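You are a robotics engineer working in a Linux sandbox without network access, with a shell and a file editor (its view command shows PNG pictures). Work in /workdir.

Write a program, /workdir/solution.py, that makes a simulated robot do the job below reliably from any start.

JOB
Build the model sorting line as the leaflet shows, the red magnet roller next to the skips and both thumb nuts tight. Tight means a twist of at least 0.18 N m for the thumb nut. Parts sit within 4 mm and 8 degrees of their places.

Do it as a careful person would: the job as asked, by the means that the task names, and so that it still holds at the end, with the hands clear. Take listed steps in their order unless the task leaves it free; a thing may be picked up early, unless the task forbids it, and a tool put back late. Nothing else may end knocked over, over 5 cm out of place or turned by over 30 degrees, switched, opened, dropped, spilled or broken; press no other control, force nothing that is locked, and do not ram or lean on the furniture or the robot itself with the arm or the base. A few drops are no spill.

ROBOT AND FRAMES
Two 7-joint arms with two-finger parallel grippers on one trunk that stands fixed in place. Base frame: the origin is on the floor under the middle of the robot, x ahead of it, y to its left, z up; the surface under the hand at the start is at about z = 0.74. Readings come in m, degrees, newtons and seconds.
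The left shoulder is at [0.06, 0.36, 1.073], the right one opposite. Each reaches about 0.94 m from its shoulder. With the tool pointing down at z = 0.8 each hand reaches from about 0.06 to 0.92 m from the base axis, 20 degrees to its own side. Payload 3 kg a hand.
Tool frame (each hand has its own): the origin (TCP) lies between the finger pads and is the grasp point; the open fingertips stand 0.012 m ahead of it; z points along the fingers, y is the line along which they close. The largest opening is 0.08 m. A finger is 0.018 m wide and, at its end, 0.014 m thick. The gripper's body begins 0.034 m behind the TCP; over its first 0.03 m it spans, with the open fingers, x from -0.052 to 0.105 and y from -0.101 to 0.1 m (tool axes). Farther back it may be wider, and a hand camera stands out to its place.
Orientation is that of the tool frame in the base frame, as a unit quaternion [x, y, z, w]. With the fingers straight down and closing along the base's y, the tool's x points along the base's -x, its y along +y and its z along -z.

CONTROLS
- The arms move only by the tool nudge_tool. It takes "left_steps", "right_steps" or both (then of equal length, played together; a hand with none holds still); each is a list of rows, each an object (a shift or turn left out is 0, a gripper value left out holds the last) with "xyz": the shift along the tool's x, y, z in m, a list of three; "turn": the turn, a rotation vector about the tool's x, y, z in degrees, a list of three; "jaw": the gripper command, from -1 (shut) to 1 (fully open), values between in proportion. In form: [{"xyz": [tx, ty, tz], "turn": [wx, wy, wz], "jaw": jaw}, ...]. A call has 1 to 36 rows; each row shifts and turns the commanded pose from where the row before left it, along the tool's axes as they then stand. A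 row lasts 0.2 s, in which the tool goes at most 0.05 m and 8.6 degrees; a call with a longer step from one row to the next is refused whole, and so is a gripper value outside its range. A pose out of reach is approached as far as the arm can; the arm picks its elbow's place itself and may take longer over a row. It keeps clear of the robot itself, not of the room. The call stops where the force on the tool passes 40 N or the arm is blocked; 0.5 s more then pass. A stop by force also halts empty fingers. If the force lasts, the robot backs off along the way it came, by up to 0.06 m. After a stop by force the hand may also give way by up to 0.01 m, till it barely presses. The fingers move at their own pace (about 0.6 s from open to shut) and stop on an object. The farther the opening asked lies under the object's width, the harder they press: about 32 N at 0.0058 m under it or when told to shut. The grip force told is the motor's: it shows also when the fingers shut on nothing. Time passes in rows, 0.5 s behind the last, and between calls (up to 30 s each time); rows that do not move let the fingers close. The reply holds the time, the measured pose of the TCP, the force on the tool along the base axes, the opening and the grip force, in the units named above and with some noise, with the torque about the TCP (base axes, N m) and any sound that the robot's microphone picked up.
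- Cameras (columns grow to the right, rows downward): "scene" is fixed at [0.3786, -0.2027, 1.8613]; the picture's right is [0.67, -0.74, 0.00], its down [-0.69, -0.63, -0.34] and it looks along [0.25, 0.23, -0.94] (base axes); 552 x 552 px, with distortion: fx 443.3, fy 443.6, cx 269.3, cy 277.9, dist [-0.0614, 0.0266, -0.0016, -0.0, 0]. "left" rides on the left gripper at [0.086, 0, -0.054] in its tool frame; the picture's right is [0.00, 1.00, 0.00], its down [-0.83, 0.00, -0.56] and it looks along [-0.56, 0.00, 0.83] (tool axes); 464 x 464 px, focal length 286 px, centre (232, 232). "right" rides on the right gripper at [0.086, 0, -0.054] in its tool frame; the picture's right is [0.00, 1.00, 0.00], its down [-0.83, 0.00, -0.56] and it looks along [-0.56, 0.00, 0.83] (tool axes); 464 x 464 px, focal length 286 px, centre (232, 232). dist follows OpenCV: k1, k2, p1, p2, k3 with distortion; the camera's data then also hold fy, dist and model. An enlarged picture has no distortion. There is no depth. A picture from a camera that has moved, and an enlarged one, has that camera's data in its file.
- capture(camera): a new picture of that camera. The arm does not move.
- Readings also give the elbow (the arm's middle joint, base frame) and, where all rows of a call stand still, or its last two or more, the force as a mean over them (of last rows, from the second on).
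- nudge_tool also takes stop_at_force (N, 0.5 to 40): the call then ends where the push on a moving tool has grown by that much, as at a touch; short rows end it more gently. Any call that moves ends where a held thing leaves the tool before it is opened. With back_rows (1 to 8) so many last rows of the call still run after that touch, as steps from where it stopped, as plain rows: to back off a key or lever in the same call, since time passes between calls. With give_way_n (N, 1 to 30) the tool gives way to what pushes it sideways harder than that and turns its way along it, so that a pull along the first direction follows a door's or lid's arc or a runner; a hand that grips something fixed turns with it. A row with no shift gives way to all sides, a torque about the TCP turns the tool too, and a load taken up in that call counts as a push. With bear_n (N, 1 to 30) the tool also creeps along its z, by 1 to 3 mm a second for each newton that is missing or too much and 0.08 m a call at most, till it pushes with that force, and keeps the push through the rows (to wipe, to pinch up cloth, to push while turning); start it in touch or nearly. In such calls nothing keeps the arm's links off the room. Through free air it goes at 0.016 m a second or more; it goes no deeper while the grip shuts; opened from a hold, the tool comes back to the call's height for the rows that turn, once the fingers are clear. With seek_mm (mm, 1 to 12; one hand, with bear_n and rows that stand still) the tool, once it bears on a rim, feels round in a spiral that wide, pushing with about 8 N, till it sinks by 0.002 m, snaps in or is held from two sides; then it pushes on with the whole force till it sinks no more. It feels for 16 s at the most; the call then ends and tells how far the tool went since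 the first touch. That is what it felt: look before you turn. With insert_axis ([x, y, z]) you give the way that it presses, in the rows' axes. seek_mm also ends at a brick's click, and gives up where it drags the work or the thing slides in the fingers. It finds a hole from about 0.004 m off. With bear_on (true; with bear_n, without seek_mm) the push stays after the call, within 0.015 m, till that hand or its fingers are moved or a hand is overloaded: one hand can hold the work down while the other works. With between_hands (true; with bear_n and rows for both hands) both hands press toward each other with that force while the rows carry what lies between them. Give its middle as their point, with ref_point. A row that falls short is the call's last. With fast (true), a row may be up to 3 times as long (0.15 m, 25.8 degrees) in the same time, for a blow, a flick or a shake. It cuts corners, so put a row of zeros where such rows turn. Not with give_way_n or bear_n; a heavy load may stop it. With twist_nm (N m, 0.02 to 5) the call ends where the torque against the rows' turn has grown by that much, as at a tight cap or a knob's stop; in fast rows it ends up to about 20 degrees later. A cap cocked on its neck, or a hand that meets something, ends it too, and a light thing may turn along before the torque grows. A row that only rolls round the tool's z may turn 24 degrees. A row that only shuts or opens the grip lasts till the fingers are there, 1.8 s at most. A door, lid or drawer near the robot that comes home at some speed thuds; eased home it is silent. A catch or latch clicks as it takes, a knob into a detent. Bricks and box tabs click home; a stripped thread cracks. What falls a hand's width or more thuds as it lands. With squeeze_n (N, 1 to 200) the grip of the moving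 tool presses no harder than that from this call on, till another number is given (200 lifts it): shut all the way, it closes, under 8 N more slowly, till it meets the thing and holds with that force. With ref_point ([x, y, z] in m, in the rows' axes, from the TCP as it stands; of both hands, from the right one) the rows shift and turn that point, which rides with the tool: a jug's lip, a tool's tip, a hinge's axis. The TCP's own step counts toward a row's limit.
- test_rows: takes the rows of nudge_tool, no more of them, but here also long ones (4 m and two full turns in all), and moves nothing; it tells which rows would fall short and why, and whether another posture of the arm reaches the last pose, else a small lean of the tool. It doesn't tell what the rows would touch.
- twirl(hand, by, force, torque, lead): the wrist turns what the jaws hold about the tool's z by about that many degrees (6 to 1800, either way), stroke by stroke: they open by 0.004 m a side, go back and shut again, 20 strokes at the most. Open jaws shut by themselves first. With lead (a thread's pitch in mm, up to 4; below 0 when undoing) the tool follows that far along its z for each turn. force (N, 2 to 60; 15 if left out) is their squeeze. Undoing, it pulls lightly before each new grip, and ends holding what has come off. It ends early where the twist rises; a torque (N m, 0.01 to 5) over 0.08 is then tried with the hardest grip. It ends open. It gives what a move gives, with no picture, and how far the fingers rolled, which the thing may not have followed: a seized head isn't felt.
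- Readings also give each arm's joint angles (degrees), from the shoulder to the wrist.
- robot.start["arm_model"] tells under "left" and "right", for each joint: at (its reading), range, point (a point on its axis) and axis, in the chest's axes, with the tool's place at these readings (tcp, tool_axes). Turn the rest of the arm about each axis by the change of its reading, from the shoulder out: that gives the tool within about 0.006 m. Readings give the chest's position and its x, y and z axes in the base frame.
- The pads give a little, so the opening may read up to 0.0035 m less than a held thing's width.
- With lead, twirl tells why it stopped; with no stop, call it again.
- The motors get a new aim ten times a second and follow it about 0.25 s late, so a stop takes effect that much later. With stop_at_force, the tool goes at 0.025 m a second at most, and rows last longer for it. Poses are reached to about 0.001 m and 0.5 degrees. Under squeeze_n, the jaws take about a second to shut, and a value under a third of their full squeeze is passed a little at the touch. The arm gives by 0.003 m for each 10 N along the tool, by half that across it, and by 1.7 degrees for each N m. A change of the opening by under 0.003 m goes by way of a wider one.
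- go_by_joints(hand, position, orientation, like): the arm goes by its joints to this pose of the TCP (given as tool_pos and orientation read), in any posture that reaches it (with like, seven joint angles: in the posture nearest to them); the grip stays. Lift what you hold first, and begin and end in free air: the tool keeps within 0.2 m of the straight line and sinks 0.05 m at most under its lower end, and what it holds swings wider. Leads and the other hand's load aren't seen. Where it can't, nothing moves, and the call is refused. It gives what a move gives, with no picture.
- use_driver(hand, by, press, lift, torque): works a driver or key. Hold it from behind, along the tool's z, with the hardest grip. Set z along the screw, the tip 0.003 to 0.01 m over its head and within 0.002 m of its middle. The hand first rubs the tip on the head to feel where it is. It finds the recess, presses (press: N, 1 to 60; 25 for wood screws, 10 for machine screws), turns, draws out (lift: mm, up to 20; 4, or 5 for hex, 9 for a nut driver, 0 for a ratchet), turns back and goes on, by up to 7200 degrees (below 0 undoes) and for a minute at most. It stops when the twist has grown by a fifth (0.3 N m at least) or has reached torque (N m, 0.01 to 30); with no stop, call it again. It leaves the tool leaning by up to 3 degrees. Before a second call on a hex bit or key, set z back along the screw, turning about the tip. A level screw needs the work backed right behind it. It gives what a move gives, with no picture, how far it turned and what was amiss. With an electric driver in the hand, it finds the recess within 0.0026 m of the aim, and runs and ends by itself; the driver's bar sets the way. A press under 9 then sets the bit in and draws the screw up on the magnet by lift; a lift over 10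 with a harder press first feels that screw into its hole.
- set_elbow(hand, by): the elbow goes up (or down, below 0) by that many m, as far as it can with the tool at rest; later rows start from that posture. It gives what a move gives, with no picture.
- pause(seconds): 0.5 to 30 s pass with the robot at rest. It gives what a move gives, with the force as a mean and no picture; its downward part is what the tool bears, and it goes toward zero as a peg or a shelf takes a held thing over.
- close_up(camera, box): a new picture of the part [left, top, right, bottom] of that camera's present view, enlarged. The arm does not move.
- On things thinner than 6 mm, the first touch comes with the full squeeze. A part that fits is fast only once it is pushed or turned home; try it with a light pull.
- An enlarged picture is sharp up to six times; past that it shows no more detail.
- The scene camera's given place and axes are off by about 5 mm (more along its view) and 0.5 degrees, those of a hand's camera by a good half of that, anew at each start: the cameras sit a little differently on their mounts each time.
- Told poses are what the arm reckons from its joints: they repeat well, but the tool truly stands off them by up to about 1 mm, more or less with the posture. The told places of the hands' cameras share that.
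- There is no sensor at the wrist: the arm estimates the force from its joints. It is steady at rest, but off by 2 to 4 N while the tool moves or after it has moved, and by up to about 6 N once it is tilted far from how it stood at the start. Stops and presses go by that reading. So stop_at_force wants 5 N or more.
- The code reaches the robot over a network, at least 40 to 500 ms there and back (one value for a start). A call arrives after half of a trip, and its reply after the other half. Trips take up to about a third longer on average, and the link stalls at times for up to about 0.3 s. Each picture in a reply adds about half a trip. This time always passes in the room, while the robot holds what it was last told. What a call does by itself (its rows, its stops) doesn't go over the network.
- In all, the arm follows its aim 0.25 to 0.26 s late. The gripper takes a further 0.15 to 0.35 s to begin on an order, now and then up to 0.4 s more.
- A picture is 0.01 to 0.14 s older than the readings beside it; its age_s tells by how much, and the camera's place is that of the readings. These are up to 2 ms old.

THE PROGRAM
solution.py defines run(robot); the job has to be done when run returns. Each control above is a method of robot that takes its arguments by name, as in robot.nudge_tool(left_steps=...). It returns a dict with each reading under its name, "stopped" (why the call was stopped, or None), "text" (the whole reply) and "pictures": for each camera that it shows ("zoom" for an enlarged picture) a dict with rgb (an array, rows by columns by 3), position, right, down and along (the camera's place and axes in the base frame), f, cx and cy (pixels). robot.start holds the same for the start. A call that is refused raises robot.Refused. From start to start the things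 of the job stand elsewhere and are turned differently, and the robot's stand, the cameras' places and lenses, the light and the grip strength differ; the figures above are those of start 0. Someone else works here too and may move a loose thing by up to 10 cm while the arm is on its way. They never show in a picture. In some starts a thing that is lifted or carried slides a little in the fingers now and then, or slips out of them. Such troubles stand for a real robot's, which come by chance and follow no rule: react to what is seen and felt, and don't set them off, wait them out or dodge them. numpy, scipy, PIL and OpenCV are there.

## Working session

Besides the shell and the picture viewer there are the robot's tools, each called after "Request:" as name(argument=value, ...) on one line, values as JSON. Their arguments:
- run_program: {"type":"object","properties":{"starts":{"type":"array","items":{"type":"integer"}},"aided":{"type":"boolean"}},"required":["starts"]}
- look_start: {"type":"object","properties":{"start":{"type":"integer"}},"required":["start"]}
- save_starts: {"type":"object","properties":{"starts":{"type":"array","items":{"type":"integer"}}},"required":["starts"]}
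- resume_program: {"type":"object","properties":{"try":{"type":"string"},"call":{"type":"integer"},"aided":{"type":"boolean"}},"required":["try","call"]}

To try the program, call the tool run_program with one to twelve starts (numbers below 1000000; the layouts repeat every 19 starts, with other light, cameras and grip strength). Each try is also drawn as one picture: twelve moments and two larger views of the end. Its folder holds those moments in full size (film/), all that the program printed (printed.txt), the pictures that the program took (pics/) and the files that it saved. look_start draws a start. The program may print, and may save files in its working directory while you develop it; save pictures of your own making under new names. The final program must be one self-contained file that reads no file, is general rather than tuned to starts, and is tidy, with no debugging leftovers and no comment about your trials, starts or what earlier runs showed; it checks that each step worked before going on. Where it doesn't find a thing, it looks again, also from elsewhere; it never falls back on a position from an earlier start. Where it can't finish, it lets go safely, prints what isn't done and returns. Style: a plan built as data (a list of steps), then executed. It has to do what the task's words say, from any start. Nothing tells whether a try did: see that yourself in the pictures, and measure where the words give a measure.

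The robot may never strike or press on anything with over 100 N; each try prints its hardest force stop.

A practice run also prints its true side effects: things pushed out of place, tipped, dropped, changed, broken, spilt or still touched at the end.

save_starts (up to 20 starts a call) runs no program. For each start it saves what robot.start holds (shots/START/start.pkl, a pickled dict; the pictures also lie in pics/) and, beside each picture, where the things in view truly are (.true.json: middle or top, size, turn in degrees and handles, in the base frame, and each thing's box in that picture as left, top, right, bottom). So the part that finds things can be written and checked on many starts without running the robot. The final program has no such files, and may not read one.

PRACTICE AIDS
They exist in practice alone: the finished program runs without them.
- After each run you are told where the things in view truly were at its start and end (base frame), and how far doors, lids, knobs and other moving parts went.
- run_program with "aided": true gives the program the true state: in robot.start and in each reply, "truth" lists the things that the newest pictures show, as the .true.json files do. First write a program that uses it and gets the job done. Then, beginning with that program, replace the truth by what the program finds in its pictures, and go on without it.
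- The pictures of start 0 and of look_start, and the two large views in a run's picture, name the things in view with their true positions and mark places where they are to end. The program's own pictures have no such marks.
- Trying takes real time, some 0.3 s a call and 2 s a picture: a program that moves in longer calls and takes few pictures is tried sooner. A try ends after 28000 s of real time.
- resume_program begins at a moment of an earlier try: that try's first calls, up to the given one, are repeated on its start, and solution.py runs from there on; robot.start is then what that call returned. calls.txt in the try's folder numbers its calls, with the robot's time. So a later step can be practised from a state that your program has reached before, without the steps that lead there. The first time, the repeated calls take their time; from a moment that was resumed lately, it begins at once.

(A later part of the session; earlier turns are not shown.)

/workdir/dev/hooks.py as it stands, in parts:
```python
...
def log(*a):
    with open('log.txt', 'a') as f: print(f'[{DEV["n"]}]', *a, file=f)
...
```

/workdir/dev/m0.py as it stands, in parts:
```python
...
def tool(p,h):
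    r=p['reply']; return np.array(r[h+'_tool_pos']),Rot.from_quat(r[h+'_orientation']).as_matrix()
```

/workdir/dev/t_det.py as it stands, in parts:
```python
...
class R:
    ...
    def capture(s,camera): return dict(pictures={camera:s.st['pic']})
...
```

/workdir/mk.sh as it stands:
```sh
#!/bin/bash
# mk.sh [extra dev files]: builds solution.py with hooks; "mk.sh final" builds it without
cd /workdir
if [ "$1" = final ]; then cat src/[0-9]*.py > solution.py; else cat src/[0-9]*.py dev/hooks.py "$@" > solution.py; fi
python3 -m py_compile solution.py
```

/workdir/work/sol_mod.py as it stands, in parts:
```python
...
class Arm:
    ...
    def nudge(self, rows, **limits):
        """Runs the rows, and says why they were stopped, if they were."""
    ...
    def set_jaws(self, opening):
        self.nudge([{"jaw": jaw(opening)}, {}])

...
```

```bash
cd /workdir && cat src/30_vision.py dev/hooks.py dev/ed.py
```

```text
# ---------------------------------------------------------------------------
# Vision
# ---------------------------------------------------------------------------

def tint(rgb):
    """Colour without brightness."""
    return (rgb + 8) / (rgb.sum(axis=-1, keepdims=True) + 24)


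def off_colour(rgb, paint):
    return np.linalg.norm(tint(rgb) - tint(np.array(COLOURS[paint], float)), axis=-1)


def painted(rgb, paint):
    """Which colours are clearly those of a paint."""
    value = rgb.max(axis=-1)
    chroma, warmth = value - rgb.min(axis=-1), (rgb[..., 0] + 8) / (rgb[..., 2] + 8)
    if paint == "black":
        return (value < 66) & (chroma < 10 + value * 0.25)
    if paint == "slate":
        return (value < 132) & (warmth < 1.15) & (warmth > 0.55)
    off = off_colour(rgb, paint)
    if paint == "white":
        return (value > 80) & (warmth > 1.1) & (warmth < 1.43) & (off < 0.06)
    rivals = np.min([off_colour(rgb, other) for other in COLOURS if other != paint], axis=0)
    return (off <= rivals) & (off < (0.06 if paint == "wood" else 0.2))


def paint_score(rgb, paint):
    """How well each colour could be a paint in light, shade or sheen, from 0 to 1."""
    value, off = rgb.max(axis=-1), off_colour(rgb, paint)
    if paint == "black":
        return ramp(value, 105, 75) * ramp(value - rgb.min(axis=-1), 45, 28)
    if paint == "slate":
        return ramp(value, 165, 130) * ramp(off, 0.17, 0.12) * ramp(rgb[..., 0] - rgb[..., 2], 22, 10)
    if paint == "white":
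        return ramp(value, 55, 90) * ramp(off, 0.085, 0.055)
    return ramp(off, 0.26, 0.14)


def greyness(rgb):
    """How well each colour could be black paint under a strong sheen."""
    value = rgb.max(axis=-1)
    return ramp(value, 175, 140) * ramp(value - rgb.min(axis=-1), 45, 28)


def edge_match(inside, outside, paint, face, known):
    """How well the colours on the two sides of an edge suit the border of a paint, or a rim in a face's paint.

    A black part that is known to be there may shine, and may lie before something darker than itself.
    """
    brighter = np.log((outside.mean(axis=-1) + 12) / (inside.mean(axis=-1) + 12))
    if paint == "steel":
        return np.ones_like(brighter)
    if paint == "rim":
        return ramp(brighter, 0.05, 0.3) * (greyness(outside) if known and face == "black" else paint_score(outside, face))
    if paint == "step":
        return ramp(brighter, -0.03, -0.15)
    match = paint_score(inside, paint)
    if paint == "black":
        unlike = np.maximum(ramp(abs(brighter), 0.1, 0.4), ramp(np.linalg.norm(tint(outside) - tint(inside), axis=-1), 0.04, 0.1))
        return np.maximum(match * ramp(brighter, 0.1, 0.45), 0.6 * known * greyness(inside) * unlike)
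    if paint == "slate":
        return match * ramp((outside - inside) @ (1, 0, -1), 10, 25)
    if paint == "white":
        return match
    off = off_colour(outside, paint)
    return match * ramp(off - off_colour(inside, paint), 0.02, 0.1) * ramp(off, 0.07, 0.17)


class View:
    """A picture from a hand camera, its colours balanced by a gain, and where the tool stood."""

    def __init__(self, picture, arm, gain):
        self.smooth = cv2.GaussianBlur(np.asarray(picture["rgb"], np.float32), (0, 0), 0.8) * np.float32(gain)
        self.size = np.array(self.smooth.shape[1::-1])
        self.focal = float(picture["f"])
        self.middle = np.array([picture["cx"], picture["cy"]], float) - 0.5
        self.arm, self.tool = arm, arm.tool
        self.fingers = fingers(arm.tool, arm.opening)
        self.mask = functools.cache(lambda paint: painted(self.smooth, paint))

    @property
    def camera(self):
        return self.tool @ self.arm.mount

    def wood_gain(self):
        """The factors that would give the board its usual colour, where enough of it shows."""
        wood = self.smooth[self.mask("wood")]
        return COLOURS["wood"] / np.median(wood, axis=0) if len(wood) > 3000 else np.ones(3)

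    def project(self, points):
        """Pixels and depths of base-frame points."""
        local = moved(inverse(self.camera), points)
        depth = np.maximum(local[..., 2], 1e-3)
        return local[..., :2] / depth[..., None] * self.focal + self.middle, depth

    def shows(self, pixels, margin=0):
        return np.all((pixels >= margin) & (pixels <= self.size - 1 - margin), axis=-1)

    def on_level(self, pixel, height):
        """Where the ray through a pixel meets a level plane."""
        ray, eye = self.camera[:3, :3] @ np.r_[(pixel - self.middle) / self.focal, 1], self.camera[:3, 3]
        return eye + ray * (height - eye[2]) / min(ray[2], -0.05)

    def draw(self, items, paint=None, grow=0):
        """The silhouette of placed shapes, or what shows of one of their paints."""
        image = np.zeros(self.size[::-1], np.uint8)
        pieces = [(*self.project(moved(place, solid.corners)), solid.paint) for shape, place in items
                  for solid in shape.solids]
        for pixels, depth, own in sorted(pieces, key=lambda piece: -piece[1].mean()):
            if depth.max() > 0.01:
                outline = cv2.convexHull(np.round(np.clip(pixels, -4000, 4000) * 16).astype(np.int32))
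                cv2.fillConvexPoly(image, outline, int(paint in (None, own)), shift=4)
        return cv2.dilate(image, np.ones((2 * grow + 1,) * 2, np.uint8)) > 0

    def cover(self, shape, place, others):
        """Of a shape's painted surface: the share that this view could show, and the share of that found painted."""
        paint, eye = shape.solids[0].paint, self.camera[:3, 3]
        points = np.vstack([solid.skin[::3] for solid in shape.solids if solid.paint == paint])
        points = moved(place, points[~shape.blocks(moved(inverse(place), eye),
                                                   points + unit(moved(inverse(place), eye) - points) * 0.5 * MM)])
        pixels = self.project(points)[0]
        visible = self.shows(pixels) & ~hidden(eye, points + unit(eye - points) * MM, [*others, *self.fingers])
        inner = cv2.erode(np.uint8(self.draw([(shape, place)], paint)), np.ones((3, 3), np.uint8))
        columns, rows = np.round(pixels[visible]).astype(int).T
        colours = self.smooth[rows, columns][inner[rows, columns] > 0]
        return visible.mean(), paint_score(colours, paint).mean() if len(colours) else 0.0


def hidden(eye, points, items):
    """Which points lie behind one of the placed shapes."""
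    result = np.zeros(len(points), bool)
    for shape, place in items:
        result |= shape.blocks(moved(inverse(place), eye), moved(inverse(place), points))
    return result


class Edges:
    """The edge samples of a shape that one view should show, and where it does show them."""

    def __init__(self, shape, place, view, others=()):
        self.view, self.face = view, shape.solids[0].paint
        eye = moved(inverse(place), view.camera[:3, 3])
        sight = unit(shape.points - eye)
        facing = [(normals * sight).sum(axis=1) for normals in (shape.first, shape.second)]
        rim = shape.paints == "rim"
        pixels, depth = view.project(moved(place, shape.points))
        chosen = np.where(rim, facing[0] < -0.2, facing[0] * facing[1] < 0) & view.shows(pixels, 3)
        chosen = np.flatnonzero(chosen & (depth > 0.03))
        points, sight, rim, paints = shape.points[chosen], sight[chosen], rim[chosen], shape.paints[chosen]
        outward = np.cross(shape.tangents[chosen], sight)
        foreshortening = np.linalg.norm(outward, axis=1)
        hint = shape.second[chosen] + shape.first[chosen] * ~rim[:, None]
        outward = unit(outward) * np.sign((outward * hint).sum(axis=1))[:, None]
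        margin = outward * (2.5 * depth[chosen] / view.focal)[:, None]
        keep = ~shape.blocks(eye, points + (outward * 0.05 - sight) * MM + shape.first[chosen] * rim[:, None] * 0.1 * MM)
        for paint in set(paints) - {"rim"}:
            keep &= ~((paints == paint) & shape.blocks(eye, points + margin + sight * 0.3, paint))
        for side in (margin, -margin):
            keep &= ~hidden(view.camera[:3, 3], moved(place, points + side - sight * MM), [*others, *view.fingers])
        self.points, self.outward, self.paints = points[keep], outward[keep], paints[keep]
        self.lengths = (shape.lengths[chosen] * foreshortening)[keep]
        self.outline = ~np.isin(self.paints, ("rim", "step"))

    def search(self, place, reach, known=True):
        """Looks across each sample, up to reach (m) to either side, for the matching change of colour."""
        view = self.view
        pixels, depth = view.project(moved(place, self.points))
        self.normals = unit(view.project(moved(place, self.points + self.outward * 0.1 * MM))[0] - pixels)
        self.pixel_size = depth / view.focal
        limit = np.clip(reach / self.pixel_size, 2.5, 70)
        offsets = np.arange(-int(limit.max()) - 4, int(limit.max()) + 5)
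        across = pixels[:, None] + self.normals[:, None] * offsets[:, None]
        sideways = self.normals[:, None, ::-1] * [1, -1]
        colours = sum(cv2.remap(view.smooth, (across + sideways * step).astype(np.float32), None, cv2.INTER_LINEAR,
                                borderMode=cv2.BORDER_REPLICATE) for step in (-1.5, 0, 1.5)) / 3
        slope = np.linalg.norm(np.gradient(colours, axis=1), axis=2)
        inside, outside = np.roll(colours, 3, axis=1), np.roll(colours, -3, axis=1)
        match = np.ones_like(slope)
        for paint in set(self.paints):
            rows = self.paints == paint
            match[rows] = edge_match(inside[rows], outside[rows], paint, self.face, known)
        peak = (slope >= np.roll(slope, 1, axis=1)) & (slope > np.roll(slope, -1, axis=1))
        strength = peak * match * ramp(slope, 1.5, 4) * slope / (slope + 8) * view.shows(across, 1)
        nearness = np.maximum(0, 1 - 0.6 * (offsets / limit[:, None]) ** 2) * (abs(offsets) <= limit[:, None])
        best = np.clip((strength * nearness).argmax(axis=1), 1, len(offsets) - 2)
        rows = np.arange(len(best))
        before, top, after = (slope[rows, best + step] for step in (-1, 0, 1))
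        fine = np.clip(0.5 * (before - after) / np.minimum(before - 2 * top + after, -1e-6), -0.5, 0.5)
        light, dark = outside[rows, best].sum(axis=1) + 1, inside[rows, best].sum(axis=1) + 1
        fine += 0.35 * (light - dark) / (light + dark)  # a bright side bleeds into a dark one
        self.found = pixels + self.normals * (offsets[best] + fine)[:, None]
        self.trust = ramp((strength * (nearness > 0))[rows, best], 0.05, 0.35)

    def misses(self, place):
        """How far (m) the found edges lie outside the shape's edges."""
        pixels = self.view.project(moved(place, self.points))[0]
        return ((self.found - pixels) * self.normals).sum(axis=1) * self.pixel_size


class Fit(NamedTuple):
    place: np.ndarray
    support: float  # the share of the expected edges that were found in place
    evidence: float  # the length (m) of those found, less that of the others


def fit_shape(shape, place, views, firm, others=(), reaches=(4, 2, 1, 0.5), prior=None, known=True):
    """Moves a shape until its edges lie on the edges in the views.

    The result is drawn toward the prior (by default the starting place) as firmly as given;
    others are (shape, place) pairs that may hide parts of it.
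    """
    prior = place if prior is None else prior
    sets = []
    for reach in np.array(reaches) * MM:
        sets = [edges for edges in (Edges(shape, place, view, others) for view in views) if len(edges.points)]
        for edges in sets:
            edges.search(place, reach, known)
        for tolerance in reach * np.array([0.8, 0.5, 0.3, 0.3]):
            stiffness, pull = firm.copy(), -firm @ to_twist(inverse(prior) @ place)
            for edges in sets:
                misses = edges.misses(place)
                noise = np.hypot(0.4 * edges.pixel_size, 0.1 * MM)
                weights = edges.trust * edges.lengths / (8 * MM) / noise ** 2
                weights /= (1 + (misses / np.maximum(tolerance, 2 * noise)) ** 2) ** 2
                slopes = np.c_[edges.outward, np.cross(edges.points, edges.outward)]
                swell = 0.5 * edges.pixel_size * edges.outline  # blur may widen or narrow a whole outline
                shared = slopes.T @ (swell * weights) / (1 + swell ** 2 @ weights)
                stiffness += slopes.T @ (slopes * weights[:, None]) - np.outer(shared, slopes.T @ (swell * weights))
                pull += slopes.T @ (misses * weights) - shared * (swell @ (misses * weights))
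            place = place @ from_twist(np.linalg.solve(stiffness, pull))
    expected = sum(edges.lengths.sum() for edges in sets)
    found = sum(edges.lengths[(edges.trust > 0.3) & (abs(edges.misses(place)) < edges.pixel_size + 0.25 * MM)].sum()
                for edges in sets)
    return Fit(place, found / max(expected, 30 * MM), 2 * found - expected)


def likely_places(kind, view, votes, pixel, level):
    """For each way of lying, the best matches of a part's silhouette to the votes for its paint round a pixel."""
    shape, matches = kind.shape, []
    spot = np.r_[view.on_level(pixel, level + 15 * MM)[:2], level]
    margin = int(np.clip(shape.radius * view.focal / view.project(spot)[1], 12, 100))
    votes = cv2.copyMakeBorder(np.float32(votes), *[margin] * 4, cv2.BORDER_CONSTANT, value=0.4)
    for rest, attitude in attitudes(kind):
        place = kind.resting(attitude, spot)
        silhouette = view.draw([(shape, place)], kind.paint)
        if silhouette.sum() < 30:
            continue
        grown = cv2.dilate(np.uint8(silhouette), np.ones((7, 7), np.uint8))
        left, top, width, height = cv2.boundingRect(grown)
        inner, outer = (np.float32(image[top:top + height, left:left + width]) for image in (silhouette, grown))
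        template = inner / inner.sum() - (outer - inner) / max(1, (outer - inner).sum())
        window = votes[top:top + height + 2 * margin, left:left + width + 2 * margin]
        _, score, _, corner = cv2.minMaxLoc(cv2.matchTemplate(window, template, cv2.TM_CCORR))
        middle = moved(place, shape.centre)
        found = view.on_level(view.project(middle)[0] + corner - margin, middle[2])
        matches.append((score + 0.1 * (rest == 0), rest, pose(found - middle) @ place))
    chosen, least = [], max([0.35] + [match[0] - 0.2 for match in matches])
    for score, rest, place in sorted(matches, key=lambda match: -match[0]):
        rivals = [other for way, other in chosen if way == rest]
        if score > least and len(rivals) < 2 and all(
                gap(kind.nearest_twin(other, place), other)[1] > 25 for other in rivals):
            chosen.append((rest, place))
    return [place for _, place in chosen]


@functools.cache
def attitudes(kind):
    """The ways in which a part may lie (by the number of the rest), leaving out those that look alike."""
    step, found = (6 if kind.shape.radius > 65 * MM else 10), []
    twins = kind.twins[:, :3, :3]
    for (rest, up), yaw in itertools.product(enumerate(kind.rests), range(0, 360, step)):
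        attitude = turn(Z, yaw) @ aligning(up, Z)
        alike = [np.einsum("ij,kij->k", other[:3, :3], attitude[:3, :3] @ twins).max() for _, other in found]
        if max(alike, default=0) < 1 + 2 * np.cos(np.radians(step * 0.8)):
            found.append((rest, attitude))
    return found



# ======== development hooks (not part of the final program) ========
import pickle, time, traceback, os
np.set_printoptions(precision=2, suppress=True, linewidth=200)
DEV = dict(n=0, t0=time.time(), truth=None, save=True)
def tw(T):
    t = to_twist(T); return np.r_[t[:3] * 1e3, np.degrees(t[3:])].round(2)
def log(*a):
    with open('log.txt', 'a') as f: print(f'[{DEV["n"]}]', *a, file=f)
def wrap(obj, name):
    def deco(f):
        old = getattr(obj, name)
        setattr(obj, name, lambda *a, **k: f(old, *a, **k))
    return deco
@wrap(View, '__init__')
def _(old, s, picture, arm, gain):
    old(s, picture, arm, gain); s.rgb = np.asarray(picture['rgb']); s.pic = picture; s.opening = arm.opening; s.gain = gain
def overlay(view, items, others=()):
    im = view.rgb[:, :, ::-1].copy()
    for shape, place in items:
        e = Edges(shape, place, view, [o for o in others if o[1] is not place])
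        if not len(e.points): continue
        e.search(place, 0.7 * MM); m = e.misses(place)
        for (u, v), t, mm, ps in zip(view.project(moved(place, e.points))[0], e.trust, m, e.pixel_size):
            c = (0, 255, 0) if t > 0.3 and abs(mm) < ps + 0.25 * MM else ((0, 0, 255) if t <= 0.3 else (255, 0, 255))
            cv2.circle(im, (int(round(u * 4)), int(round(v * 4))), 4, c, -1, shift=2)
    return im[::-1, ::-1].copy()
def snap(tag, view, items, others=()):
    os.makedirs('dbg', exist_ok=True); DEV['k'] = DEV.get('k', 0) + 1
    name = f'dbg/{DEV["k"]:03d}_{DEV["n"]}_{tag}'
    cv2.imwrite(name + '.jpg', overlay(view, items, others), [cv2.IMWRITE_JPEG_QUALITY, 88])
    return name
def dump(name, view, **extra):
    pickle.dump(dict(pic={k: view.pic[k] for k in ('rgb', 'f', 'cx', 'cy')}, tool=view.tool, opening=view.opening, gain=view.gain, mount=view.arm.mount, **extra), open(name + '.pkl', 'wb'))
def state(bench):
    return dict(base=bench.base, built=[(p.kind.name, p.seat) for p in bench.built], loose=[(t.kind.name, t.place, t.doubted) for t in bench.loose])
class Counting:
    def __init__(s, robot): s._r = robot; s.start = robot.start; s.Refused = robot.Refused
    def __getattr__(s, name):
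        f = getattr(s._r, name)
        def g(**k):
            DEV['n'] += 1
            if DEV['n'] > DEV.get('cap', 750): raise KeyboardInterrupt('cap')
            r = f(**k); DEV['reply'] = r; DEV['time'] = r.get('time_s', DEV.get('time'))
            if r.get('truth'): DEV['truth'] = r['truth']
            txt = r.get('text', '')
            stops = [l for l in txt.splitlines() if l.startswith('stops so far')]
            new_stop = stops and stops != DEV.get('stops'); DEV['stops'] = stops or DEV.get('stops')
            if new_stop: log('  FORCE STOP', [fr.name + ':' + str(fr.lineno) for fr in traceback.extract_stack()[-14:-1] if fr.name not in ('_', '<lambda>')], r.get('left_wrist_force'), r.get('right_wrist_force'))
            if name in ('twirl',) or new_stop or 'sound' in txt.lower() or 'heard' in txt.lower():
                log('  reply', name, {a: b for a, b in k.items() if 'steps' not in a}, '|', r.get('stopped'), '|', ' '.join(l for l in txt.splitlines() if not l.startswith(('left_', 'right_', 'chest', 'time_s')))[:400])
            return r
        return g
LAST = {}
_fit = fit_shape
def fit_shape(shape, place, views, firm, others=(), *a, **k):
    f = _fit(shape, place, views, firm, others, *a, **k); LAST.update(fit=f, views=views, shape=shape, others=others, start=place); return f
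@wrap(Arm, 'calibrate')
def _(old, s, view, base):
    b = old(s, view, base); log(s.name, 'mount', tw(inverse(NOMINAL_MOUNT) @ s.mount), 'base', tw(b.place), round(b.support, 2)); snap('calib', view, [(BASE, b.place)]); return b
@wrap(Bench, 'scan')
def _(old, s, arm):
    before = {id(t): t.doubted for t in s.loose}; st = state(s); t0 = time.process_time(); n0 = DEV['n']
    v = old(s, arm)
    ch = [('+' if id(t) not in before else '?') + f'{t.kind.name} {moved(inverse(s.base), t.middle) * 1e3} tilt {angle_between(t.place[:3, 2], Z):.0f}' for t in s.loose if before.get(id(t)) != t.doubted]
    if ch or DEV['n'] - n0 > 1:
        log('scan', arm.name, f'{time.process_time() - t0:.1f}s {DEV["n"] - n0} pics', '; '.join(ch))
        dump(snap('scan', v, [(t.kind.shape, t.place) for t in s.loose], s.in_sight()), v, state=st)
    return v
@wrap(Bench, 'make_out')
def _(old, s, view, guesses):
    before = list(s.loose); n0 = DEV['n']; st = state(s); others = s.in_sight(); old(s, view, guesses)
    new = [t for t in s.loose if t not in before]
    if DEV['n'] > n0:
        v = LAST['views'][0]
        dump(snap('found' if new else 'reject', v, [(t.kind.shape, t.place) for t in new] or [(LAST['shape'], LAST['fit'].place)], others), v, state=st, guesses=[(k.name, p) for k, p in guesses])
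@wrap(Bench, 'examine')
def _(old, s, arm, thing):
    p = thing.place; LAST.clear()
    DEV['examining'] = True
    try: return old(s, arm, thing)
    finally: DEV['examining'] = False
@wrap(Arm, 'measure_held')
def _(old, s, view, others):
    g = s.held.grasp.tool; kind = s.held.kind
    try: old(s, view, others)
    finally:
        v = LAST['views'][0]; (shape, place), = s.load()
        f = _fit(shape, place, [v], firmness(.001, .001), others, (0.5,))
        log('held', kind.name, 'change(tool)', tw(inverse(s.held.grasp.tool) @ g), 'support', round(f.support, 2), 'opening', s.opening)
        dump(snap('held', v, [(shape, place)], others), v, grasp=g, kind=kind.name, state=state(DEV['job'].bench))
@wrap(Bench, 'refit_base')
def _(old, s, views, others=()):
    b = s.base
    try: return old(s, views, others)
    finally:
        log('base', tw(inverse(s.first_base) @ LAST['fit'].place), 'support', round(LAST['fit'].support, 2))
        for v in {id(v): v for v in views}.values(): dump(snap('base', v, [(LAST['shape'], LAST['fit'].place)], LAST['others']), v, state=state(s), first=s.first_base, before=b, held=v.arm.held and (v.arm.held.kind.name, v.arm.held.grasp.tool))
@wrap(Bench, 'sight')
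def _(old, s, view, kind, starts, thing=None):
    f = old(s, view, kind, starts, thing); v = LAST['views'][0]; tag = 'examine' if DEV.get('examining') else 'sight'
    log(tag, kind.name, 'off', (moved(f.place, kind.shape.centre) - moved(starts[0], kind.shape.centre)) * 1e3, round(kind.off_seat(f.place, starts[0])[1], 1), 'support', round(f.support, 2))
    dump(snap(tag, v, [(kind.shape, f.place)], s.in_sight(thing)), v, state=state(s), starts=starts, place=starts[0], kind=kind.name)
    return f
@wrap(Arm, 'press')
def _(old, s, force, **k):
    t = s.tool; r = old(s, force, **k); log('  press', k, (s.tool[:3, 3] - t[:3, 3]) * 1e3, s.force, (r or '')[30:70]); return r
@wrap(Arm, 'glide')
def _(old, s, poses, step=30, opening=None, **limits):
    f0 = s.force; r = old(s, poses, step, opening, **limits)
    if limits or DEV.get('verbose'): log('  glide off', (s.tool[:3, 3] - poses[-1][:3, 3]) * 1e3, tw(s.tool @ inverse(poses[-1]))[3:], 'dF', s.force - f0, (r or '')[:17])
    return r
@wrap(Arm, 'move')
def _(old, s, poses, within=2.0, *a, **k):
    n0 = DEV['n']; old(s, poses, within, *a, **k)
    if within <= 1: log('  move', DEV['n'] - n0, 'calls off', (s.tool[:3, 3] - poses[-1][:3, 3]) * 1e3, tw(s.tool @ inverse(poses[-1]))[3:])
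@wrap(Job, '__init__')
def _(old, s, robot):
    DEV['job'] = s; old(s, Counting(robot))
@wrap(Job, 'take')
def _(old, s, move):
    arm, thing, grasp, cost = move
    log('TAKE', arm.name, thing.kind.name, moved(inverse(s.bench.base), thing.middle) * 1e3, 'grasp', grasp.tool[:3, 3] * 1e3, 'x', grasp.tool[:3, 0], 'z', grasp.tool[:3, 2], f'cost {cost:.1f} cpu {time.process_time():.0f} real {time.time() - DEV["t0"]:.0f} sim {DEV["time"]}')
    return old(s, move)
_sb = Setback.__init__
def _init(s, *a): log('SETBACK', *a); Exception.__init__(s, *a)
Setback.__init__ = _init
_run = run
def run(robot):
    try: (globals().get('dev_run') or _run)(robot)
    except (Exception, KeyboardInterrupt): log(traceback.format_exc()[-900:])
    log('END', 'todo', len(DEV['job'].todo) if 'job' in DEV else '', 'sim', DEV.get('time'), f'cpu {time.process_time():.0f} real {time.time() - DEV["t0"]:.0f}')
def sub(path, old, new):
    path='/workdir/src/'+path if not path.startswith(('/', 'dev')) else path
    s=open(path).read(); assert s.count(old)==1, (path, old, s.count(old)); open(path,'w').write(s.replace(old,new))
G,SH,V,A,B,P,J='10_geometry.py 20_shapes.py 30_vision.py 40_arm.py 50_bench.py 60_planner.py 70_job.py'.split()
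```

```bash
cd /workdir && tail -60 runs/025_start62/log.txt | cut -c1-420
```

```text
[297]   press {'seek_mm': 3} [  1.1  -1.  -73.7] [ 0.3 -1.6 -0.7]  it sank and bears again, or is held fro
[298]   glide off [ 1.04 -0.17  1.65] [ 0.11 -0.22 -0.15] dF [ 1.8 -1.3  2.9] 
[303] sight pillar off [-0.18 -0.79  0.72] 0.3 support 0.98
[303] TAKE right camera bridge [  44.22 -360.52    3.4 ] grasp [ 0.  0. 22.] x [-1.  0.  0.] z [ 0.  0. -1.] cost 0.1 cpu 64 real 1155 sim 539.0
[306] examine camera bridge off [ 1.34 -0.15 -1.39] 0.3 support 0.94
[309]   glide off [0.8  0.44 0.2 ] [ 0.41 -0.07 -0.14] dF [ 0.  -0.7  0.2] 
[312] held camera bridge change(tool) [-0.07 -0.02  0.1   0.08  0.12 -0.06] support 0.84 opening 0.0236
[314] held camera bridge change(tool) [-0.04  0.08  0.02  0.26  0.09 -0.  ] support 0.82 opening 0.0236
[315] base [ 1.4   0.26  0.44 -0.04 -0.04 -0.18] support 0.89
[317]   move 1 calls off [-0.77 -0.14 -0.33] [ 0.04  0.13 -0.48]
[318]   glide off [ 0.77  0.37 -0.03] [ 0.03  0.13 -0.02] dF [ 0.5 -0.4 -1. ] 
[319]   glide off [ 0.47 -0.23  0.87] [ 0.03 -0.22  0.43] dF [2.1 0.6 2.2] 
[320]   glide off [ 0.63 -0.13  8.17] [0.03 0.01 0.32] dF [-2.5  0.2 -1.7] stopped in row 4 
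[321]   press {} [ 0.   0.1 -7.7] [ 4.  -4.5  5.4] 
[326] sight camera bridge off [-0.23 -0.22 -1.2 ] 0.3 support 0.92
[326] TAKE right thumb nut [ -58.88 -271.53   -7.5 ] grasp [ 0.   0.  16.5] x [-0.97 -0.26  0.  ] z [ 0.  0. -1.] cost 0.1 cpu 67 real 1235 sim 578.5
[329] examine thumb nut off [-0.06 -0.45 -1.22] 0.9 support 1.0
[332]   glide off [0.46 0.08 0.11] [0.18 0.12 0.17] dF [0.2 0.6 1.1] 
[336] held thumb nut change(tool) [-0.13  0.02  1.16  0.08  0.46  0.01] support 0.69 opening 0.0295
[339] held thumb nut change(tool) [ 0.01  0.01 -0.01  0.09  0.05  0.04] support 0.63 opening 0.0295
[340] base [ 0.87  0.14 -0.   -0.1   0.07  0.04] support 0.89
[342]   move 1 calls off [-0.09 -0.6   0.27] [-0.03 -0.06  0.15]
[343]   glide off [0.41 0.3  1.67] [-0.03 -0.06  0.15] dF [-1.9 -0.4  3.8] 
[348] sight thumb nut off [0.36 0.12 0.28] 0.2 support 1.0
[348] TAKE right thumb nut [ -57.23 -208.06   -7.41] grasp [ 0.   0.  16.5] x [-0.97 -0.26  0.  ] z [ 0.  0. -1.] cost 0.1 cpu 72 real 1305 sim 616.7
[351] examine thumb nut off [-0.29  0.   -0.91] 0.2 support 1.0
[354]   glide off [ 0.37 -0.13 -0.56] [-0.13  0.15 -0.18] dF [-0.5 -0.7  0.8] 
[358] held thumb nut change(tool) [-0.13  0.03  0.73  0.16  0.31  0.13] support 0.75 opening 0.0282
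[361] held thumb nut change(tool) [-0.16 -0.01  0.18 -0.12 -0.34  0.16] support 0.85 opening 0.0282
[362] base [ 1.17  0.06 -0.07 -0.05 -0.06 -0.08] support 0.86
[364]   move 1 calls off [-0.2   0.03 -0.56] [-0.06 -0.03  0.05]
[365]   glide off [ 0.1  -0.07  1.44] [0.   0.12 0.05] dF [-0.4 -0.3  1.5] stopped in row 8 
[370] sight thumb nut off [-0.58 -0.44  0.39] 0.8 support 0.97
[372] base [ 0.72 -0.17  0.01 -0.01  0.14  0.14] support 0.84
[374] sight thumb nut off [0.09 0.56 5.89] 0.3 support 0.97
[377]   glide off [-0.44  0.33  0.04] [ 0.01 -0.14 -0.14] dF [-1.2  1.1 -1.3] 
[380]   reply twirl {'hand': 'right', 'by': 1800, 'lead': 1.0, 'torque': 0.3} | None | fingers rolled: 970.0 strokes: 6
[381]   reply twirl {'hand': 'right', 'by': 1692.180575932999, 'lead': 1.0, 'torque': 0.3} | None | fingers rolled: 900.0 strokes: 6
[382]   reply twirl {'hand': 'right', 'by': 792.1805759329991, 'lead': 1.0, 'torque': 0.3} | the twist at the wrist rose to the torque asked for | fingers rolled: 267.0 strokes: 5 stopped: the twist at the wrist rose to the torque asked for
[390] sight thumb nut off [-0.96 -0.43  0.25] 0.6 support 0.96
[392] base [-0.67 -0.82 -0.32 -0.05  0.12 -0.26] support 0.88
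[394] sight thumb nut off [-0.04  0.32  5.89] 0.8 support 0.96
[397]   glide off [-0.09 -0.05 -0.18] [-0.12 -0.32  0.15] dF [0.7 0.3 0.7] 
[400]   reply twirl {'hand': 'right', 'by': 1800, 'lead': 1.0, 'torque': 0.3} | None | fingers rolled: 980.0 strokes: 6
[401]   reply twirl {'hand': 'right', 'by': 1682.028473583564, 'lead': 1.0, 'torque': 0.3} | None | fingers rolled: 900.0 strokes: 6
[402]   reply twirl {'hand': 'right', 'by': 782.0284735835639, 'lead': 1.0, 'torque': 0.3} | the twist at the wrist rose to the torque asked for | fingers rolled: 242.0 strokes: 5 stopped: the twist at the wrist rose to the torque asked for
[410] sight thumb nut off [ 0.72 -0.41  0.66] 0.4 support 0.9
[410] SETBACK the thumb nut on the near stud is not tight
[412] base [ 0.5  -1.22 -0.03 -0.    0.06  0.  ] support 0.85
[414] sight thumb nut off [-0.12  0.35  0.15] 0.2 support 0.88
[417]   glide off [ 0.57 -0.11  0.41] [-0.17 -0.26  0.1 ] dF [-0.8  0.6  1. ] 
[420]   reply twirl {'hand': 'right', 'by': 594.4168188563443, 'lead': 1.0, 'torque': 0.3} | the twist at the wrist rose to the torque asked for | fingers rolled: 1.0 strokes: 2 stopped: the twist at the wrist rose to the torque asked for
[428] sight thumb nut off [0.14 0.1  0.23] 2.6 support 0.96
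[428] SETBACK the thumb nut on the near stud is not tight
[431] base [ 0.61 -1.64 -0.02  0.    0.02  0.2 ] support 0.9
[433] sight thumb nut off [0.26 0.44 0.21] 2.7 support 0.9
[436]   glide off [ 0.32 -0.   -0.16] [ 0.39  0.31 -0.26] dF [-1.2  0.6 -0.1] 
[439]   reply twirl {'hand': 'left', 'by': 614.0798899505801, 'lead': 1.0, 'torque': 0.3} | the twist at the wrist rose to the torque asked for | fingers rolled: 184.0 strokes: 5 stopped: the twist at the wrist rose to the torque asked for
[447] sight thumb nut off [-0.67  1.14  0.47] 6.7 support 0.87
[448] END todo 0 sim 1163.5 cpu 82 real 2703
```

```bash
cd /workdir && for d in runs/025_*; do echo $d; grep -E "twirl" $d/log.txt | cut -c1-330; done | head -120
```

```text
runs/025_start57
[397]   reply twirl {'hand': 'right', 'by': 1800, 'lead': 1.0, 'torque': 0.3} | None | fingers rolled: 960.0 strokes: 6
[398]   reply twirl {'hand': 'right', 'by': 1648.822031825368, 'lead': 1.0, 'torque': 0.3} | None | fingers rolled: 900.0 strokes: 6
[399]   reply twirl {'hand': 'right', 'by': 748.822031825368, 'lead': 1.0, 'torque': 0.3} | the twist at the wrist rose to the torque asked for | fingers rolled: 274.0 strokes: 4 stopped: the twist at the wrist rose to the torque asked for
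[417]   reply twirl {'hand': 'right', 'by': 1800, 'lead': 1.0, 'torque': 0.3} | None | fingers rolled: 970.0 strokes: 6
[418]   reply twirl {'hand': 'right', 'by': 1680.7564841573899, 'lead': 1.0, 'torque': 0.3} | None | fingers rolled: 900.0 strokes: 6
[419]   reply twirl {'hand': 'right', 'by': 780.7564841573899, 'lead': 1.0, 'torque': 0.3} | the twist at the wrist rose to the torque asked for | fingers rolled: 395.0 strokes: 5 stopped: the twist at the wrist rose to the torque asked for
runs/025_start60
[396]   reply twirl {'hand': 'right', 'by': 1800, 'lead': 1.0, 'torque': 0.3} | None | fingers rolled: 960.0 strokes: 6
[397]   reply twirl {'hand': 'right', 'by': 1696.7001243906157, 'lead': 1.0, 'torque': 0.3} | None | fingers rolled: 900.0 strokes: 6
[398]   reply twirl {'hand': 'right', 'by': 796.7001243906157, 'lead': 1.0, 'torque': 0.3} | the twist at the wrist rose to the torque asked for | fingers rolled: 257.0 strokes: 4 stopped: the twist at the wrist rose to the torque asked for
[416]   reply twirl {'hand': 'right', 'by': 1800, 'lead': 1.0, 'torque': 0.3} | None | fingers rolled: 970.0 strokes: 6
[417]   reply twirl {'hand': 'right', 'by': 1800, 'lead': 1.0, 'torque': 0.3} | None | fingers rolled: 900.0 strokes: 6
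[418]   reply twirl {'hand': 'right', 'by': 902.0, 'lead': 1.0, 'torque': 0.3} | the twist at the wrist rose to the torque asked for | fingers rolled: 260.0 strokes: 5 stopped: the twist at the wrist rose to the torque asked for
runs/025_start61
[380]   reply twirl {'hand': 'right', 'by': 1800, 'lead': 1.0, 'torque': 0.3} | None | fingers rolled: 940.0 strokes: 6
[381]   reply twirl {'hand': 'right', 'by': 1800, 'lead': 1.0, 'torque': 0.3} | None | fingers rolled: 890.0 strokes: 6
[382]   reply twirl {'hand': 'right', 'by': 933.1213231792781, 'lead': 1.0, 'torque': 0.3} | the twist at the wrist rose to the torque asked for | fingers rolled: 306.0 strokes: 4 stopped: the twist at the wrist rose to the torque asked for
[400]   reply twirl {'hand': 'right', 'by': 1800, 'lead': 1.0, 'torque': 0.3} | None | fingers rolled: 980.0 strokes: 6
[401]   reply twirl {'hand': 'right', 'by': 1714.8630046481867, 'lead': 1.0, 'torque': 0.3} | None | fingers rolled: 900.0 strokes: 6
[402]   reply twirl {'hand': 'right', 'by': 814.8630046481867, 'lead': 1.0, 'torque': 0.3} | the twist at the wrist rose to the torque asked for | fingers rolled: 248.0 strokes: 5 stopped: the twist at the wrist rose to the torque asked for
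runs/025_start62
[380]   reply twirl {'hand': 'right', 'by': 1800, 'lead': 1.0, 'torque': 0.3} | None | fingers rolled: 970.0 strokes: 6
[381]   reply twirl {'hand': 'right', 'by': 1692.180575932999, 'lead': 1.0, 'torque': 0.3} | None | fingers rolled: 900.0 strokes: 6
[382]   reply twirl {'hand': 'right', 'by': 792.1805759329991, 'lead': 1.0, 'torque': 0.3} | the twist at the wrist rose to the torque asked for | fingers rolled: 267.0 strokes: 5 stopped: the twist at the wrist rose to the torque asked for
[400]   reply twirl {'hand': 'right', 'by': 1800, 'lead': 1.0, 'torque': 0.3} | None | fingers rolled: 980.0 strokes: 6
[401]   reply twirl {'hand': 'right', 'by': 1682.028473583564, 'lead': 1.0, 'torque': 0.3} | None | fingers rolled: 900.0 strokes: 6
[402]   reply twirl {'hand': 'right', 'by': 782.0284735835639, 'lead': 1.0, 'torque': 0.3} | the twist at the wrist rose to the torque asked for | fingers rolled: 242.0 strokes: 5 stopped: the twist at the wrist rose to the torque asked for
[420]   reply twirl {'hand': 'right', 'by': 594.4168188563443, 'lead': 1.0, 'torque': 0.3} | the twist at the wrist rose to the torque asked for | fingers rolled: 1.0 strokes: 2 stopped: the twist at the wrist rose to the torque asked for
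[439]   reply twirl {'hand': 'left', 'by': 614.0798899505801, 'lead': 1.0, 'torque': 0.3} | the twist at the wrist rose to the torque asked for | fingers rolled: 184.0 strokes: 5 stopped: the twist at the wrist rose to the torque asked for
runs/025_start63
[392]   reply twirl {'hand': 'right', 'by': 1800, 'lead': 1.0, 'torque': 0.3} | None | fingers rolled: 950.0 strokes: 6
[393]   reply twirl {'hand': 'right', 'by': 1652.8202571709053, 'lead': 1.0, 'torque': 0.3} | None | fingers rolled: 900.0 strokes: 6
[394]   reply twirl {'hand': 'right', 'by': 752.8202571709053, 'lead': 1.0, 'torque': 0.3} | the twist at the wrist rose to the torque asked for | fingers rolled: 274.0 strokes: 4 stopped: the twist at the wrist rose to the torque asked for
[412]   reply twirl {'hand': 'right', 'by': 1800, 'lead': 1.0, 'torque': 0.3} | None | fingers rolled: 990.0 strokes: 7
[413]   reply twirl {'hand': 'right', 'by': 1577.6515933547225, 'lead': 1.0, 'torque': 0.3} | None | fingers rolled: 900.0 strokes: 6
[414]   reply twirl {'hand': 'right', 'by': 677.6515933547225, 'lead': 1.0, 'torque': 0.3} | None | fingers rolled: 678.0 strokes: 5
runs/025_start64
[421]   reply twirl {'hand': 'right', 'by': 1800, 'lead': 1.0, 'torque': 0.3} | None | fingers rolled: 960.0 strokes: 6
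[422]   reply twirl {'hand': 'right', 'by': 1635.3952314430467, 'lead': 1.0, 'torque': 0.3} | None | fingers rolled: 900.0 strokes: 6
[423]   reply twirl {'hand': 'right', 'by': 735.3952314430467, 'lead': 1.0, 'torque': 0.3} | the twist at the wrist rose to the torque asked for | fingers rolled: 273.0 strokes: 4 stopped: the twist at the wrist rose to the torque asked for
[441]   reply twirl {'hand': 'right', 'by': 1800, 'lead': 1.0, 'torque': 0.3} | None | fingers rolled: 970.0 strokes: 6
[442]   reply twirl {'hand': 'right', 'by': 1747.1213307558355, 'lead': 1.0, 'torque': 0.3} | None | fingers rolled: 900.0 strokes: 6
[443]   reply twirl {'hand': 'right', 'by': 847.1213307558355, 'lead': 1.0, 'torque': 0.3} | the twist at the wrist rose to the torque asked for | fingers rolled: 281.0 strokes: 4 stopped: the twist at the wrist rose to the torque asked for
runs/025_start65
[388]   reply twirl {'hand': 'right', 'by': 1800, 'lead': 1.0, 'torque': 0.3} | None | fingers rolled: 960.0 strokes: 6
[389]   reply twirl {'hand': 'right', 'by': 1659.9827231035238, 'lead': 1.0, 'torque': 0.3} | None | fingers rolled: 900.0 strokes: 6
[390]   reply twirl {'hand': 'right', 'by': 759.9827231035238, 'lead': 1.0, 'torque': 0.3} | the twist at the wrist rose to the torque asked for | fingers rolled: 274.0 strokes: 4 stopped: the twist at the wrist rose to the torque asked for
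[408]   reply twirl {'hand': 'right', 'by': 1800, 'lead': 1.0, 'torque': 0.3} | None | fingers rolled: 970.0 strokes: 6
[409]   reply twirl {'hand': 'right', 'by': 1584.5309269071631, 'lead': 1.0, 'torque': 0.3} | None | fingers rolled: 900.0 strokes: 6
[410]   reply twirl {'hand': 'right', 'by': 684.5309269071631, 'lead': 1.0, 'torque': 0.3} | the twist at the wrist rose to the torque asked for | fingers rolled: 274.0 strokes: 4 stopped: the twist at the wrist rose to the torque asked for
runs/025_start68
[408]   reply twirl {'hand': 'right', 'by': 1800, 'lead': 1.0, 'torque': 0.3} | None | fingers rolled: 940.0 strokes: 6
[409]   reply twirl {'hand': 'right', 'by': 1674.8538093731204, 'lead': 1.0, 'torque': 0.3} | None | fingers rolled: 900.0 strokes: 6
[410]   reply twirl {'hand': 'right', 'by': 774.8538093731204, 'lead': 1.0, 'torque': 0.3} | it turns too hard, or the strokes slip, at about 0.28 N m | fingers rolled: 363.0 strokes: 5 stopped: it turns too hard, or the strokes slip, at about 0.28 N m
[428]   reply twirl {'hand': 'right', 'by': 1800, 'lead': 1.0, 'torque': 0.3} | None | fingers rolled: 950.0 strokes: 6
[429]   reply twirl {'hand': 'right', 'by': 1709.3579915295136, 'lead': 1.0, 'torque': 0.3} | None | fingers rolled: 900.0 strokes: 6
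[430]   reply twirl {'hand': 'right', 'by': 809.3579915295136, 'lead': 1.0, 'torque': 0.3} | the twist at the wrist rose to the torque asked for | fingers rolled: 543.0 strokes: 7 stopped: the twist at the wrist rose to the torque asked for
runs/025_start75
[404]   reply twirl {'hand': 'right', 'by': 1800, 'lead': 1.0, 'torque': 0.3} | None | fingers rolled: 950.0 strokes: 6
[405]   reply twirl {'hand': 'right', 'by': 1723.1005834295702, 'lead': 1.0, 'torque': 0.3} | None | fingers rolled: 900.0 strokes: 6
[406]   reply twirl {'hand': 'right', 'by': 823.1005834295702, 'lead': 1.0, 'torque': 0.3} | the twist at the wrist rose to the torque asked for | fingers rolled: 275.0 strokes: 4 stopped: the twist at the wrist rose to the torque asked for
[424]   reply twirl {'hand': 'right', 'by': 1800, 'lead': 1.0, 'torque': 0.3} | None | fingers rolled: 990.0 strokes: 7
[425]   reply twirl {'hand': 'right', 'by': 1782.0, 'lead': 1.0, 'torque': 0.3} | None | fingers rolled: 900.0 strokes: 6
[426]   reply twirl {'hand': 'right', 'by': 882.0, 'lead': 1.0, 'torque': 0.3} | the twist at the wrist rose to the torque asked for | fingers rolled: 255.0 strokes: 4 stopped: the twist at the wrist rose to the torque asked for
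runs/025_start78
[403]   reply twirl {'hand': 'right', 'by': 1800, 'lead': 1.0, 'torque': 0.3} | None | fingers rolled: 940.0 strokes: 6
[404]   reply twirl {'hand': 'right', 'by': 1798.935056384732, 'lead': 1.0, 'torque': 0.3} | None | fingers rolled: 890.0 strokes: 6
[405]   reply twirl {'hand': 'right', 'by': 908.935056384732, 'lead': 1.0, 'torque': 0.3} | the twist at the wrist rose to the torque asked for | fingers rolled: 300.0 strokes: 4 stopped: the twist at the wrist rose to the torque asked for
[423]   reply twirl {'hand': 'right', 'by': 1800, 'lead': 1.0, 'torque': 0.3} | None | fingers rolled: 980.0 strokes: 6
[424]   reply twirl {'hand': 'right', 'by': 1696.7841797978617, 'lead': 1.0, 'torque': 0.3} | None | fingers rolled: 900.0 strokes: 6
[425]   reply twirl {'hand': 'right', 'by': 796.7841797978617, 'lead': 1.0, 'torque': 0.3} | the twist at the wrist rose to the torque asked for | fingers rolled: 249.0 strokes: 4 stopped: the twist at the wrist rose to the torque asked for
runs/025_start86
[414]   reply twirl {'hand': 'right', 'by': 1800, 'lead': 1.0, 'torque': 0.3} | None | fingers rolled: 970.0 strokes: 6
[415]   reply twirl {'hand': 'right', 'by': 1664.1359456535038, 'lead': 1.0, 'torque': 0.3} | None | fingers rolled: 890.0 strokes: 6
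[416]   reply twirl {'hand': 'right', 'by': 774.1359456535038, 'lead': 1.0, 'torque': 0.3} | the twist at the wrist rose to the torque asked for | fingers rolled: 498.0 strokes: 5 stopped: the twist at the wrist rose to the torque asked for
[434]   reply twirl {'hand': 'right', 'by': 1800, 'lead': 1.0, 'torque': 0.3} | None | fingers rolled: 970.0 strokes: 6
[435]   reply twirl {'hand': 'right', 'by': 1636.0417497991634, 'lead': 1.0, 'torque': 0.3} | None | fingers rolled: 900.0 strokes: 6
[436]   reply twirl {'hand': 'right', 'by': 736.0417497991634, 'lead': 1.0, 'torque': 0.3} | the twist at the wrist rose to the torque asked for | fingers rolled: 285.0 strokes: 4 stopped: the twist at the wrist rose to the torque asked for
runs/025_start87
[390]   reply twirl {'hand': 'right', 'by': 1800, 'lead': 1.0, 'torque': 0.3} | None | fingers rolled: 940.0 strokes: 6
[391]   reply twirl {'hand': 'right', 'by': 1800, 'lead': 1.0, 'torque': 0.3} | None | fingers rolled: 900.0 strokes: 6
[392]   reply twirl {'hand': 'right', 'by': 932.0, 'lead': 1.0, 'torque': 0.3} | the twist at the wrist rose to the torque asked for | fingers rolled: 300.0 strokes: 4 stopped: the twist at the wrist rose to the torque asked for
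[410]   reply twirl {'hand': 'right', 'by': 1800, 'lead': 1.0, 'torque': 0.3} | None | fingers rolled: 950.0 strokes: 6
[411]   reply twirl {'hand': 'right', 'by': 1747.9567942819453, 'lead': 1.0, 'torque': 0.3} | None | fingers rolled: 900.0 strokes: 6
[412]   reply twirl {'hand': 'right', 'by': 847.9567942819453, 'lead': 1.0, 'torque': 0.3} | the twist at the wrist rose to the torque asked for | fingers rolled: 275.0 strokes: 4 stopped: the twist at the wrist rose to the torque asked for
```

```bash
cd /workdir && ls runs/025_start62 && sed -n '400,450p' runs/025_start62/calls.txt | cut -c1-260; cat runs/025_start62/printed.txt | tail -30; tail -25 runs/025_start63/log.txt | cut -c1-250
```

```text
calls.txt
dbg
film
film.png
log.txt
pics
printed.txt
solution.py
400 926.0 s twirl
401 989.0 s twirl
402 1033.5 s twirl
403 1034.9 s nudge_tool
404 1036.5 s nudge_tool
405 1045.1 s nudge_tool
406 1046.5 s nudge_tool
407 1048.1 s nudge_tool
408 1049.6 s nudge_tool
409 1049.9 s capture
410 1050.4 s close_up
411 1053.3 s nudge_tool
412 1053.6 s capture
413 1054.5 s capture
414 1055.0 s close_up
415 1057.1 s nudge_tool
416 1058.3 s nudge_tool
417 1060.3 s nudge_tool
418 1061.9 s nudge_tool
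419 1063.6 s nudge_tool
420 1075.4 s twirl
421 1076.8 s nudge_tool
422 1078.7 s nudge_tool
423 1084.9 s nudge_tool
424 1086.3 s nudge_tool
425 1088.0 s nudge_tool
426 1089.3 s nudge_tool
427 1089.6 s capture
428 1090.3 s close_up
429 1096.4 s nudge_tool
430 1102.6 s nudge_tool
431 1102.9 s capture
432 1104.0 s capture
433 1104.6 s close_up
434 1106.7 s nudge_tool
435 1108.0 s nudge_tool
436 1110.0 s nudge_tool
437 1111.5 s nudge_tool
438 1113.0 s nudge_tool
439 1147.1 s twirl
440 1148.5 s nudge_tool
441 1150.7 s nudge_tool
442 1152.0 s nudge_tool
443 1153.6 s nudge_tool
444 1155.2 s nudge_tool
445 1156.7 s nudge_tool
446 1156.9 s capture
447 1157.6 s close_up
448 1163.5 s nudge_tool
Setback: the thumb nut on the near stud is not tight
Setback: the thumb nut on the near stud is not tight
[360] sight thumb nut off [-0.25  0.19  0.02] 1.1 support 1.0
[360] TAKE right thumb nut [ -55.3  -266.66   -6.78] grasp [ 0.   0.  16.5] x [-0.97 -0.26  0.  ] z [ 0.  0. -1.] cost 0.0 cpu 70 real 1277 sim 627.6
[363] examine thumb nut off [-0.3  -0.53 -0.92] 0.4 support 1.0
[366]   glide off [-0.34 -0.14 -0.13] [ 0.01 -0.19 -0.4 ] dF [ 0.4  0.4 -0.4] 
[370] held thumb nut change(tool) [-0.88 -0.04  0.62  0.09  0.42  0.05] support 1.0 opening 0.0279
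[373] held thumb nut change(tool) [-0.1  -0.    0.08  0.01 -0.12 -0.05] support 0.95 opening 0.0279
[374] base [-0.31 -1.21  0.31  0.01 -0.03 -0.03] support 0.73
[376]   move 1 calls off [ 0.18 -0.68 -0.1 ] [-0.14 -0.05  0.13]
[377]   glide off [-0.02  0.12  1.  ] [-0.02 -0.04 -0.34] dF [ 0.6 -0.4  0. ] 
[382] sight thumb nut off [-0.33 -0.12 -0.39] 1.9 support 1.0
[384] base [-0.62 -1.6  -0.11  0.04  0.06  0.12] support 0.91
[386] sight thumb nut off [0.17 0.34 5.73] 1.0 support 1.0
[389]   glide off [-0.18  0.23  0.  ] [ 0.17  0.08 -0.26] dF [-1.1  1.2 -1.6] 
[392]   reply twirl {'hand': 'right', 'by': 1800, 'lead': 1.0, 'torque': 0.3} | None | fingers rolled: 950.0 strokes: 6
[393]   reply twirl {'hand': 'right', 'by': 1652.8202571709053, 'lead': 1.0, 'torque': 0.3} | None | fingers rolled: 900.0 strokes: 6
[394]   reply twirl {'hand': 'right', 'by': 752.8202571709053, 'lead': 1.0, 'torque': 0.3} | the twist at the wrist rose to the torque asked for | fingers rolled: 274.0 strokes: 4 stopped: the twist at the wrist rose to the torque asked for
[402] sight thumb nut off [0.48 0.25 0.36] 0.4 support 0.97
[404] base [-0.31 -1.14  0.12  0.02  0.05 -0.24] support 0.81
[406] sight thumb nut off [0.15 0.26 5.63] 1.9 support 0.99
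[409]   glide off [-0.23  0.37  0.46] [ 0.38 -0.13  0.19] dF [1.1 1.  0.7] 
[412]   reply twirl {'hand': 'right', 'by': 1800, 'lead': 1.0, 'torque': 0.3} | None | fingers rolled: 990.0 strokes: 7
[413]   reply twirl {'hand': 'right', 'by': 1577.6515933547225, 'lead': 1.0, 'torque': 0.3} | None | fingers rolled: 900.0 strokes: 6
[414]   reply twirl {'hand': 'right', 'by': 677.6515933547225, 'lead': 1.0, 'torque': 0.3} | None | fingers rolled: 678.0 strokes: 5
[422] sight thumb nut off [-1.07 -0.32  0.45] 0.3 support 0.91
[423] END todo 0 sim 1084.7 cpu 75 real 2372
```

```bash
cd /workdir && cat > dev/r_twist.py <<'EOF'

def dev_run(robot):
    arm = Arm(robot, 'right')
    def yaw(): return np.degrees(np.arctan2(arm.tool[1, 0], arm.tool[0, 0]))
    def nuts():
        r = robot.capture(camera='right')
        return [{k: v for k, v in t.items() if k not in ('box', 'size')} for t in (r.get('truth') or []) if 'nut' in str(t.get('name'))] if isinstance(r.get('truth'), list) else str(r.get('truth'))[:600]
    def st(tag, cap=False): log(tag, f'yaw {yaw():.2f} open {arm.opening*1e3:.1f} F', arm.force, 'T', np.round(arm.torque, 3).tolist(), nuts() if cap else '')
    st('start', True)
    arm.nudge([{"turn": [0, 0, -15]}] * 2 + [{}]); st('back')
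    arm.nudge([{}] * 3); st('rest')
    arm.set_jaws(0); st('shut', True)
    for k in range(22):
        arm.nudge([{"turn": [0, 0, 2]}, {}, {}]); st(f'turn {k}', k % 2)
    arm.nudge([{}] * 8); st('rest', True)
    arm.set_jaws(0.04); st('open', True)
    for k in range(4):
        arm.nudge([{"turn": [0, 0, -8]}, {}, {}]); st(f'free back {k}')
    for k in range(4):
        arm.nudge([{"turn": [0, 0, 2]}, {}, {}]); st(f'free fwd {k}')
EOF
./mk.sh dev/r_twist.py
```

```text
(no output)
```

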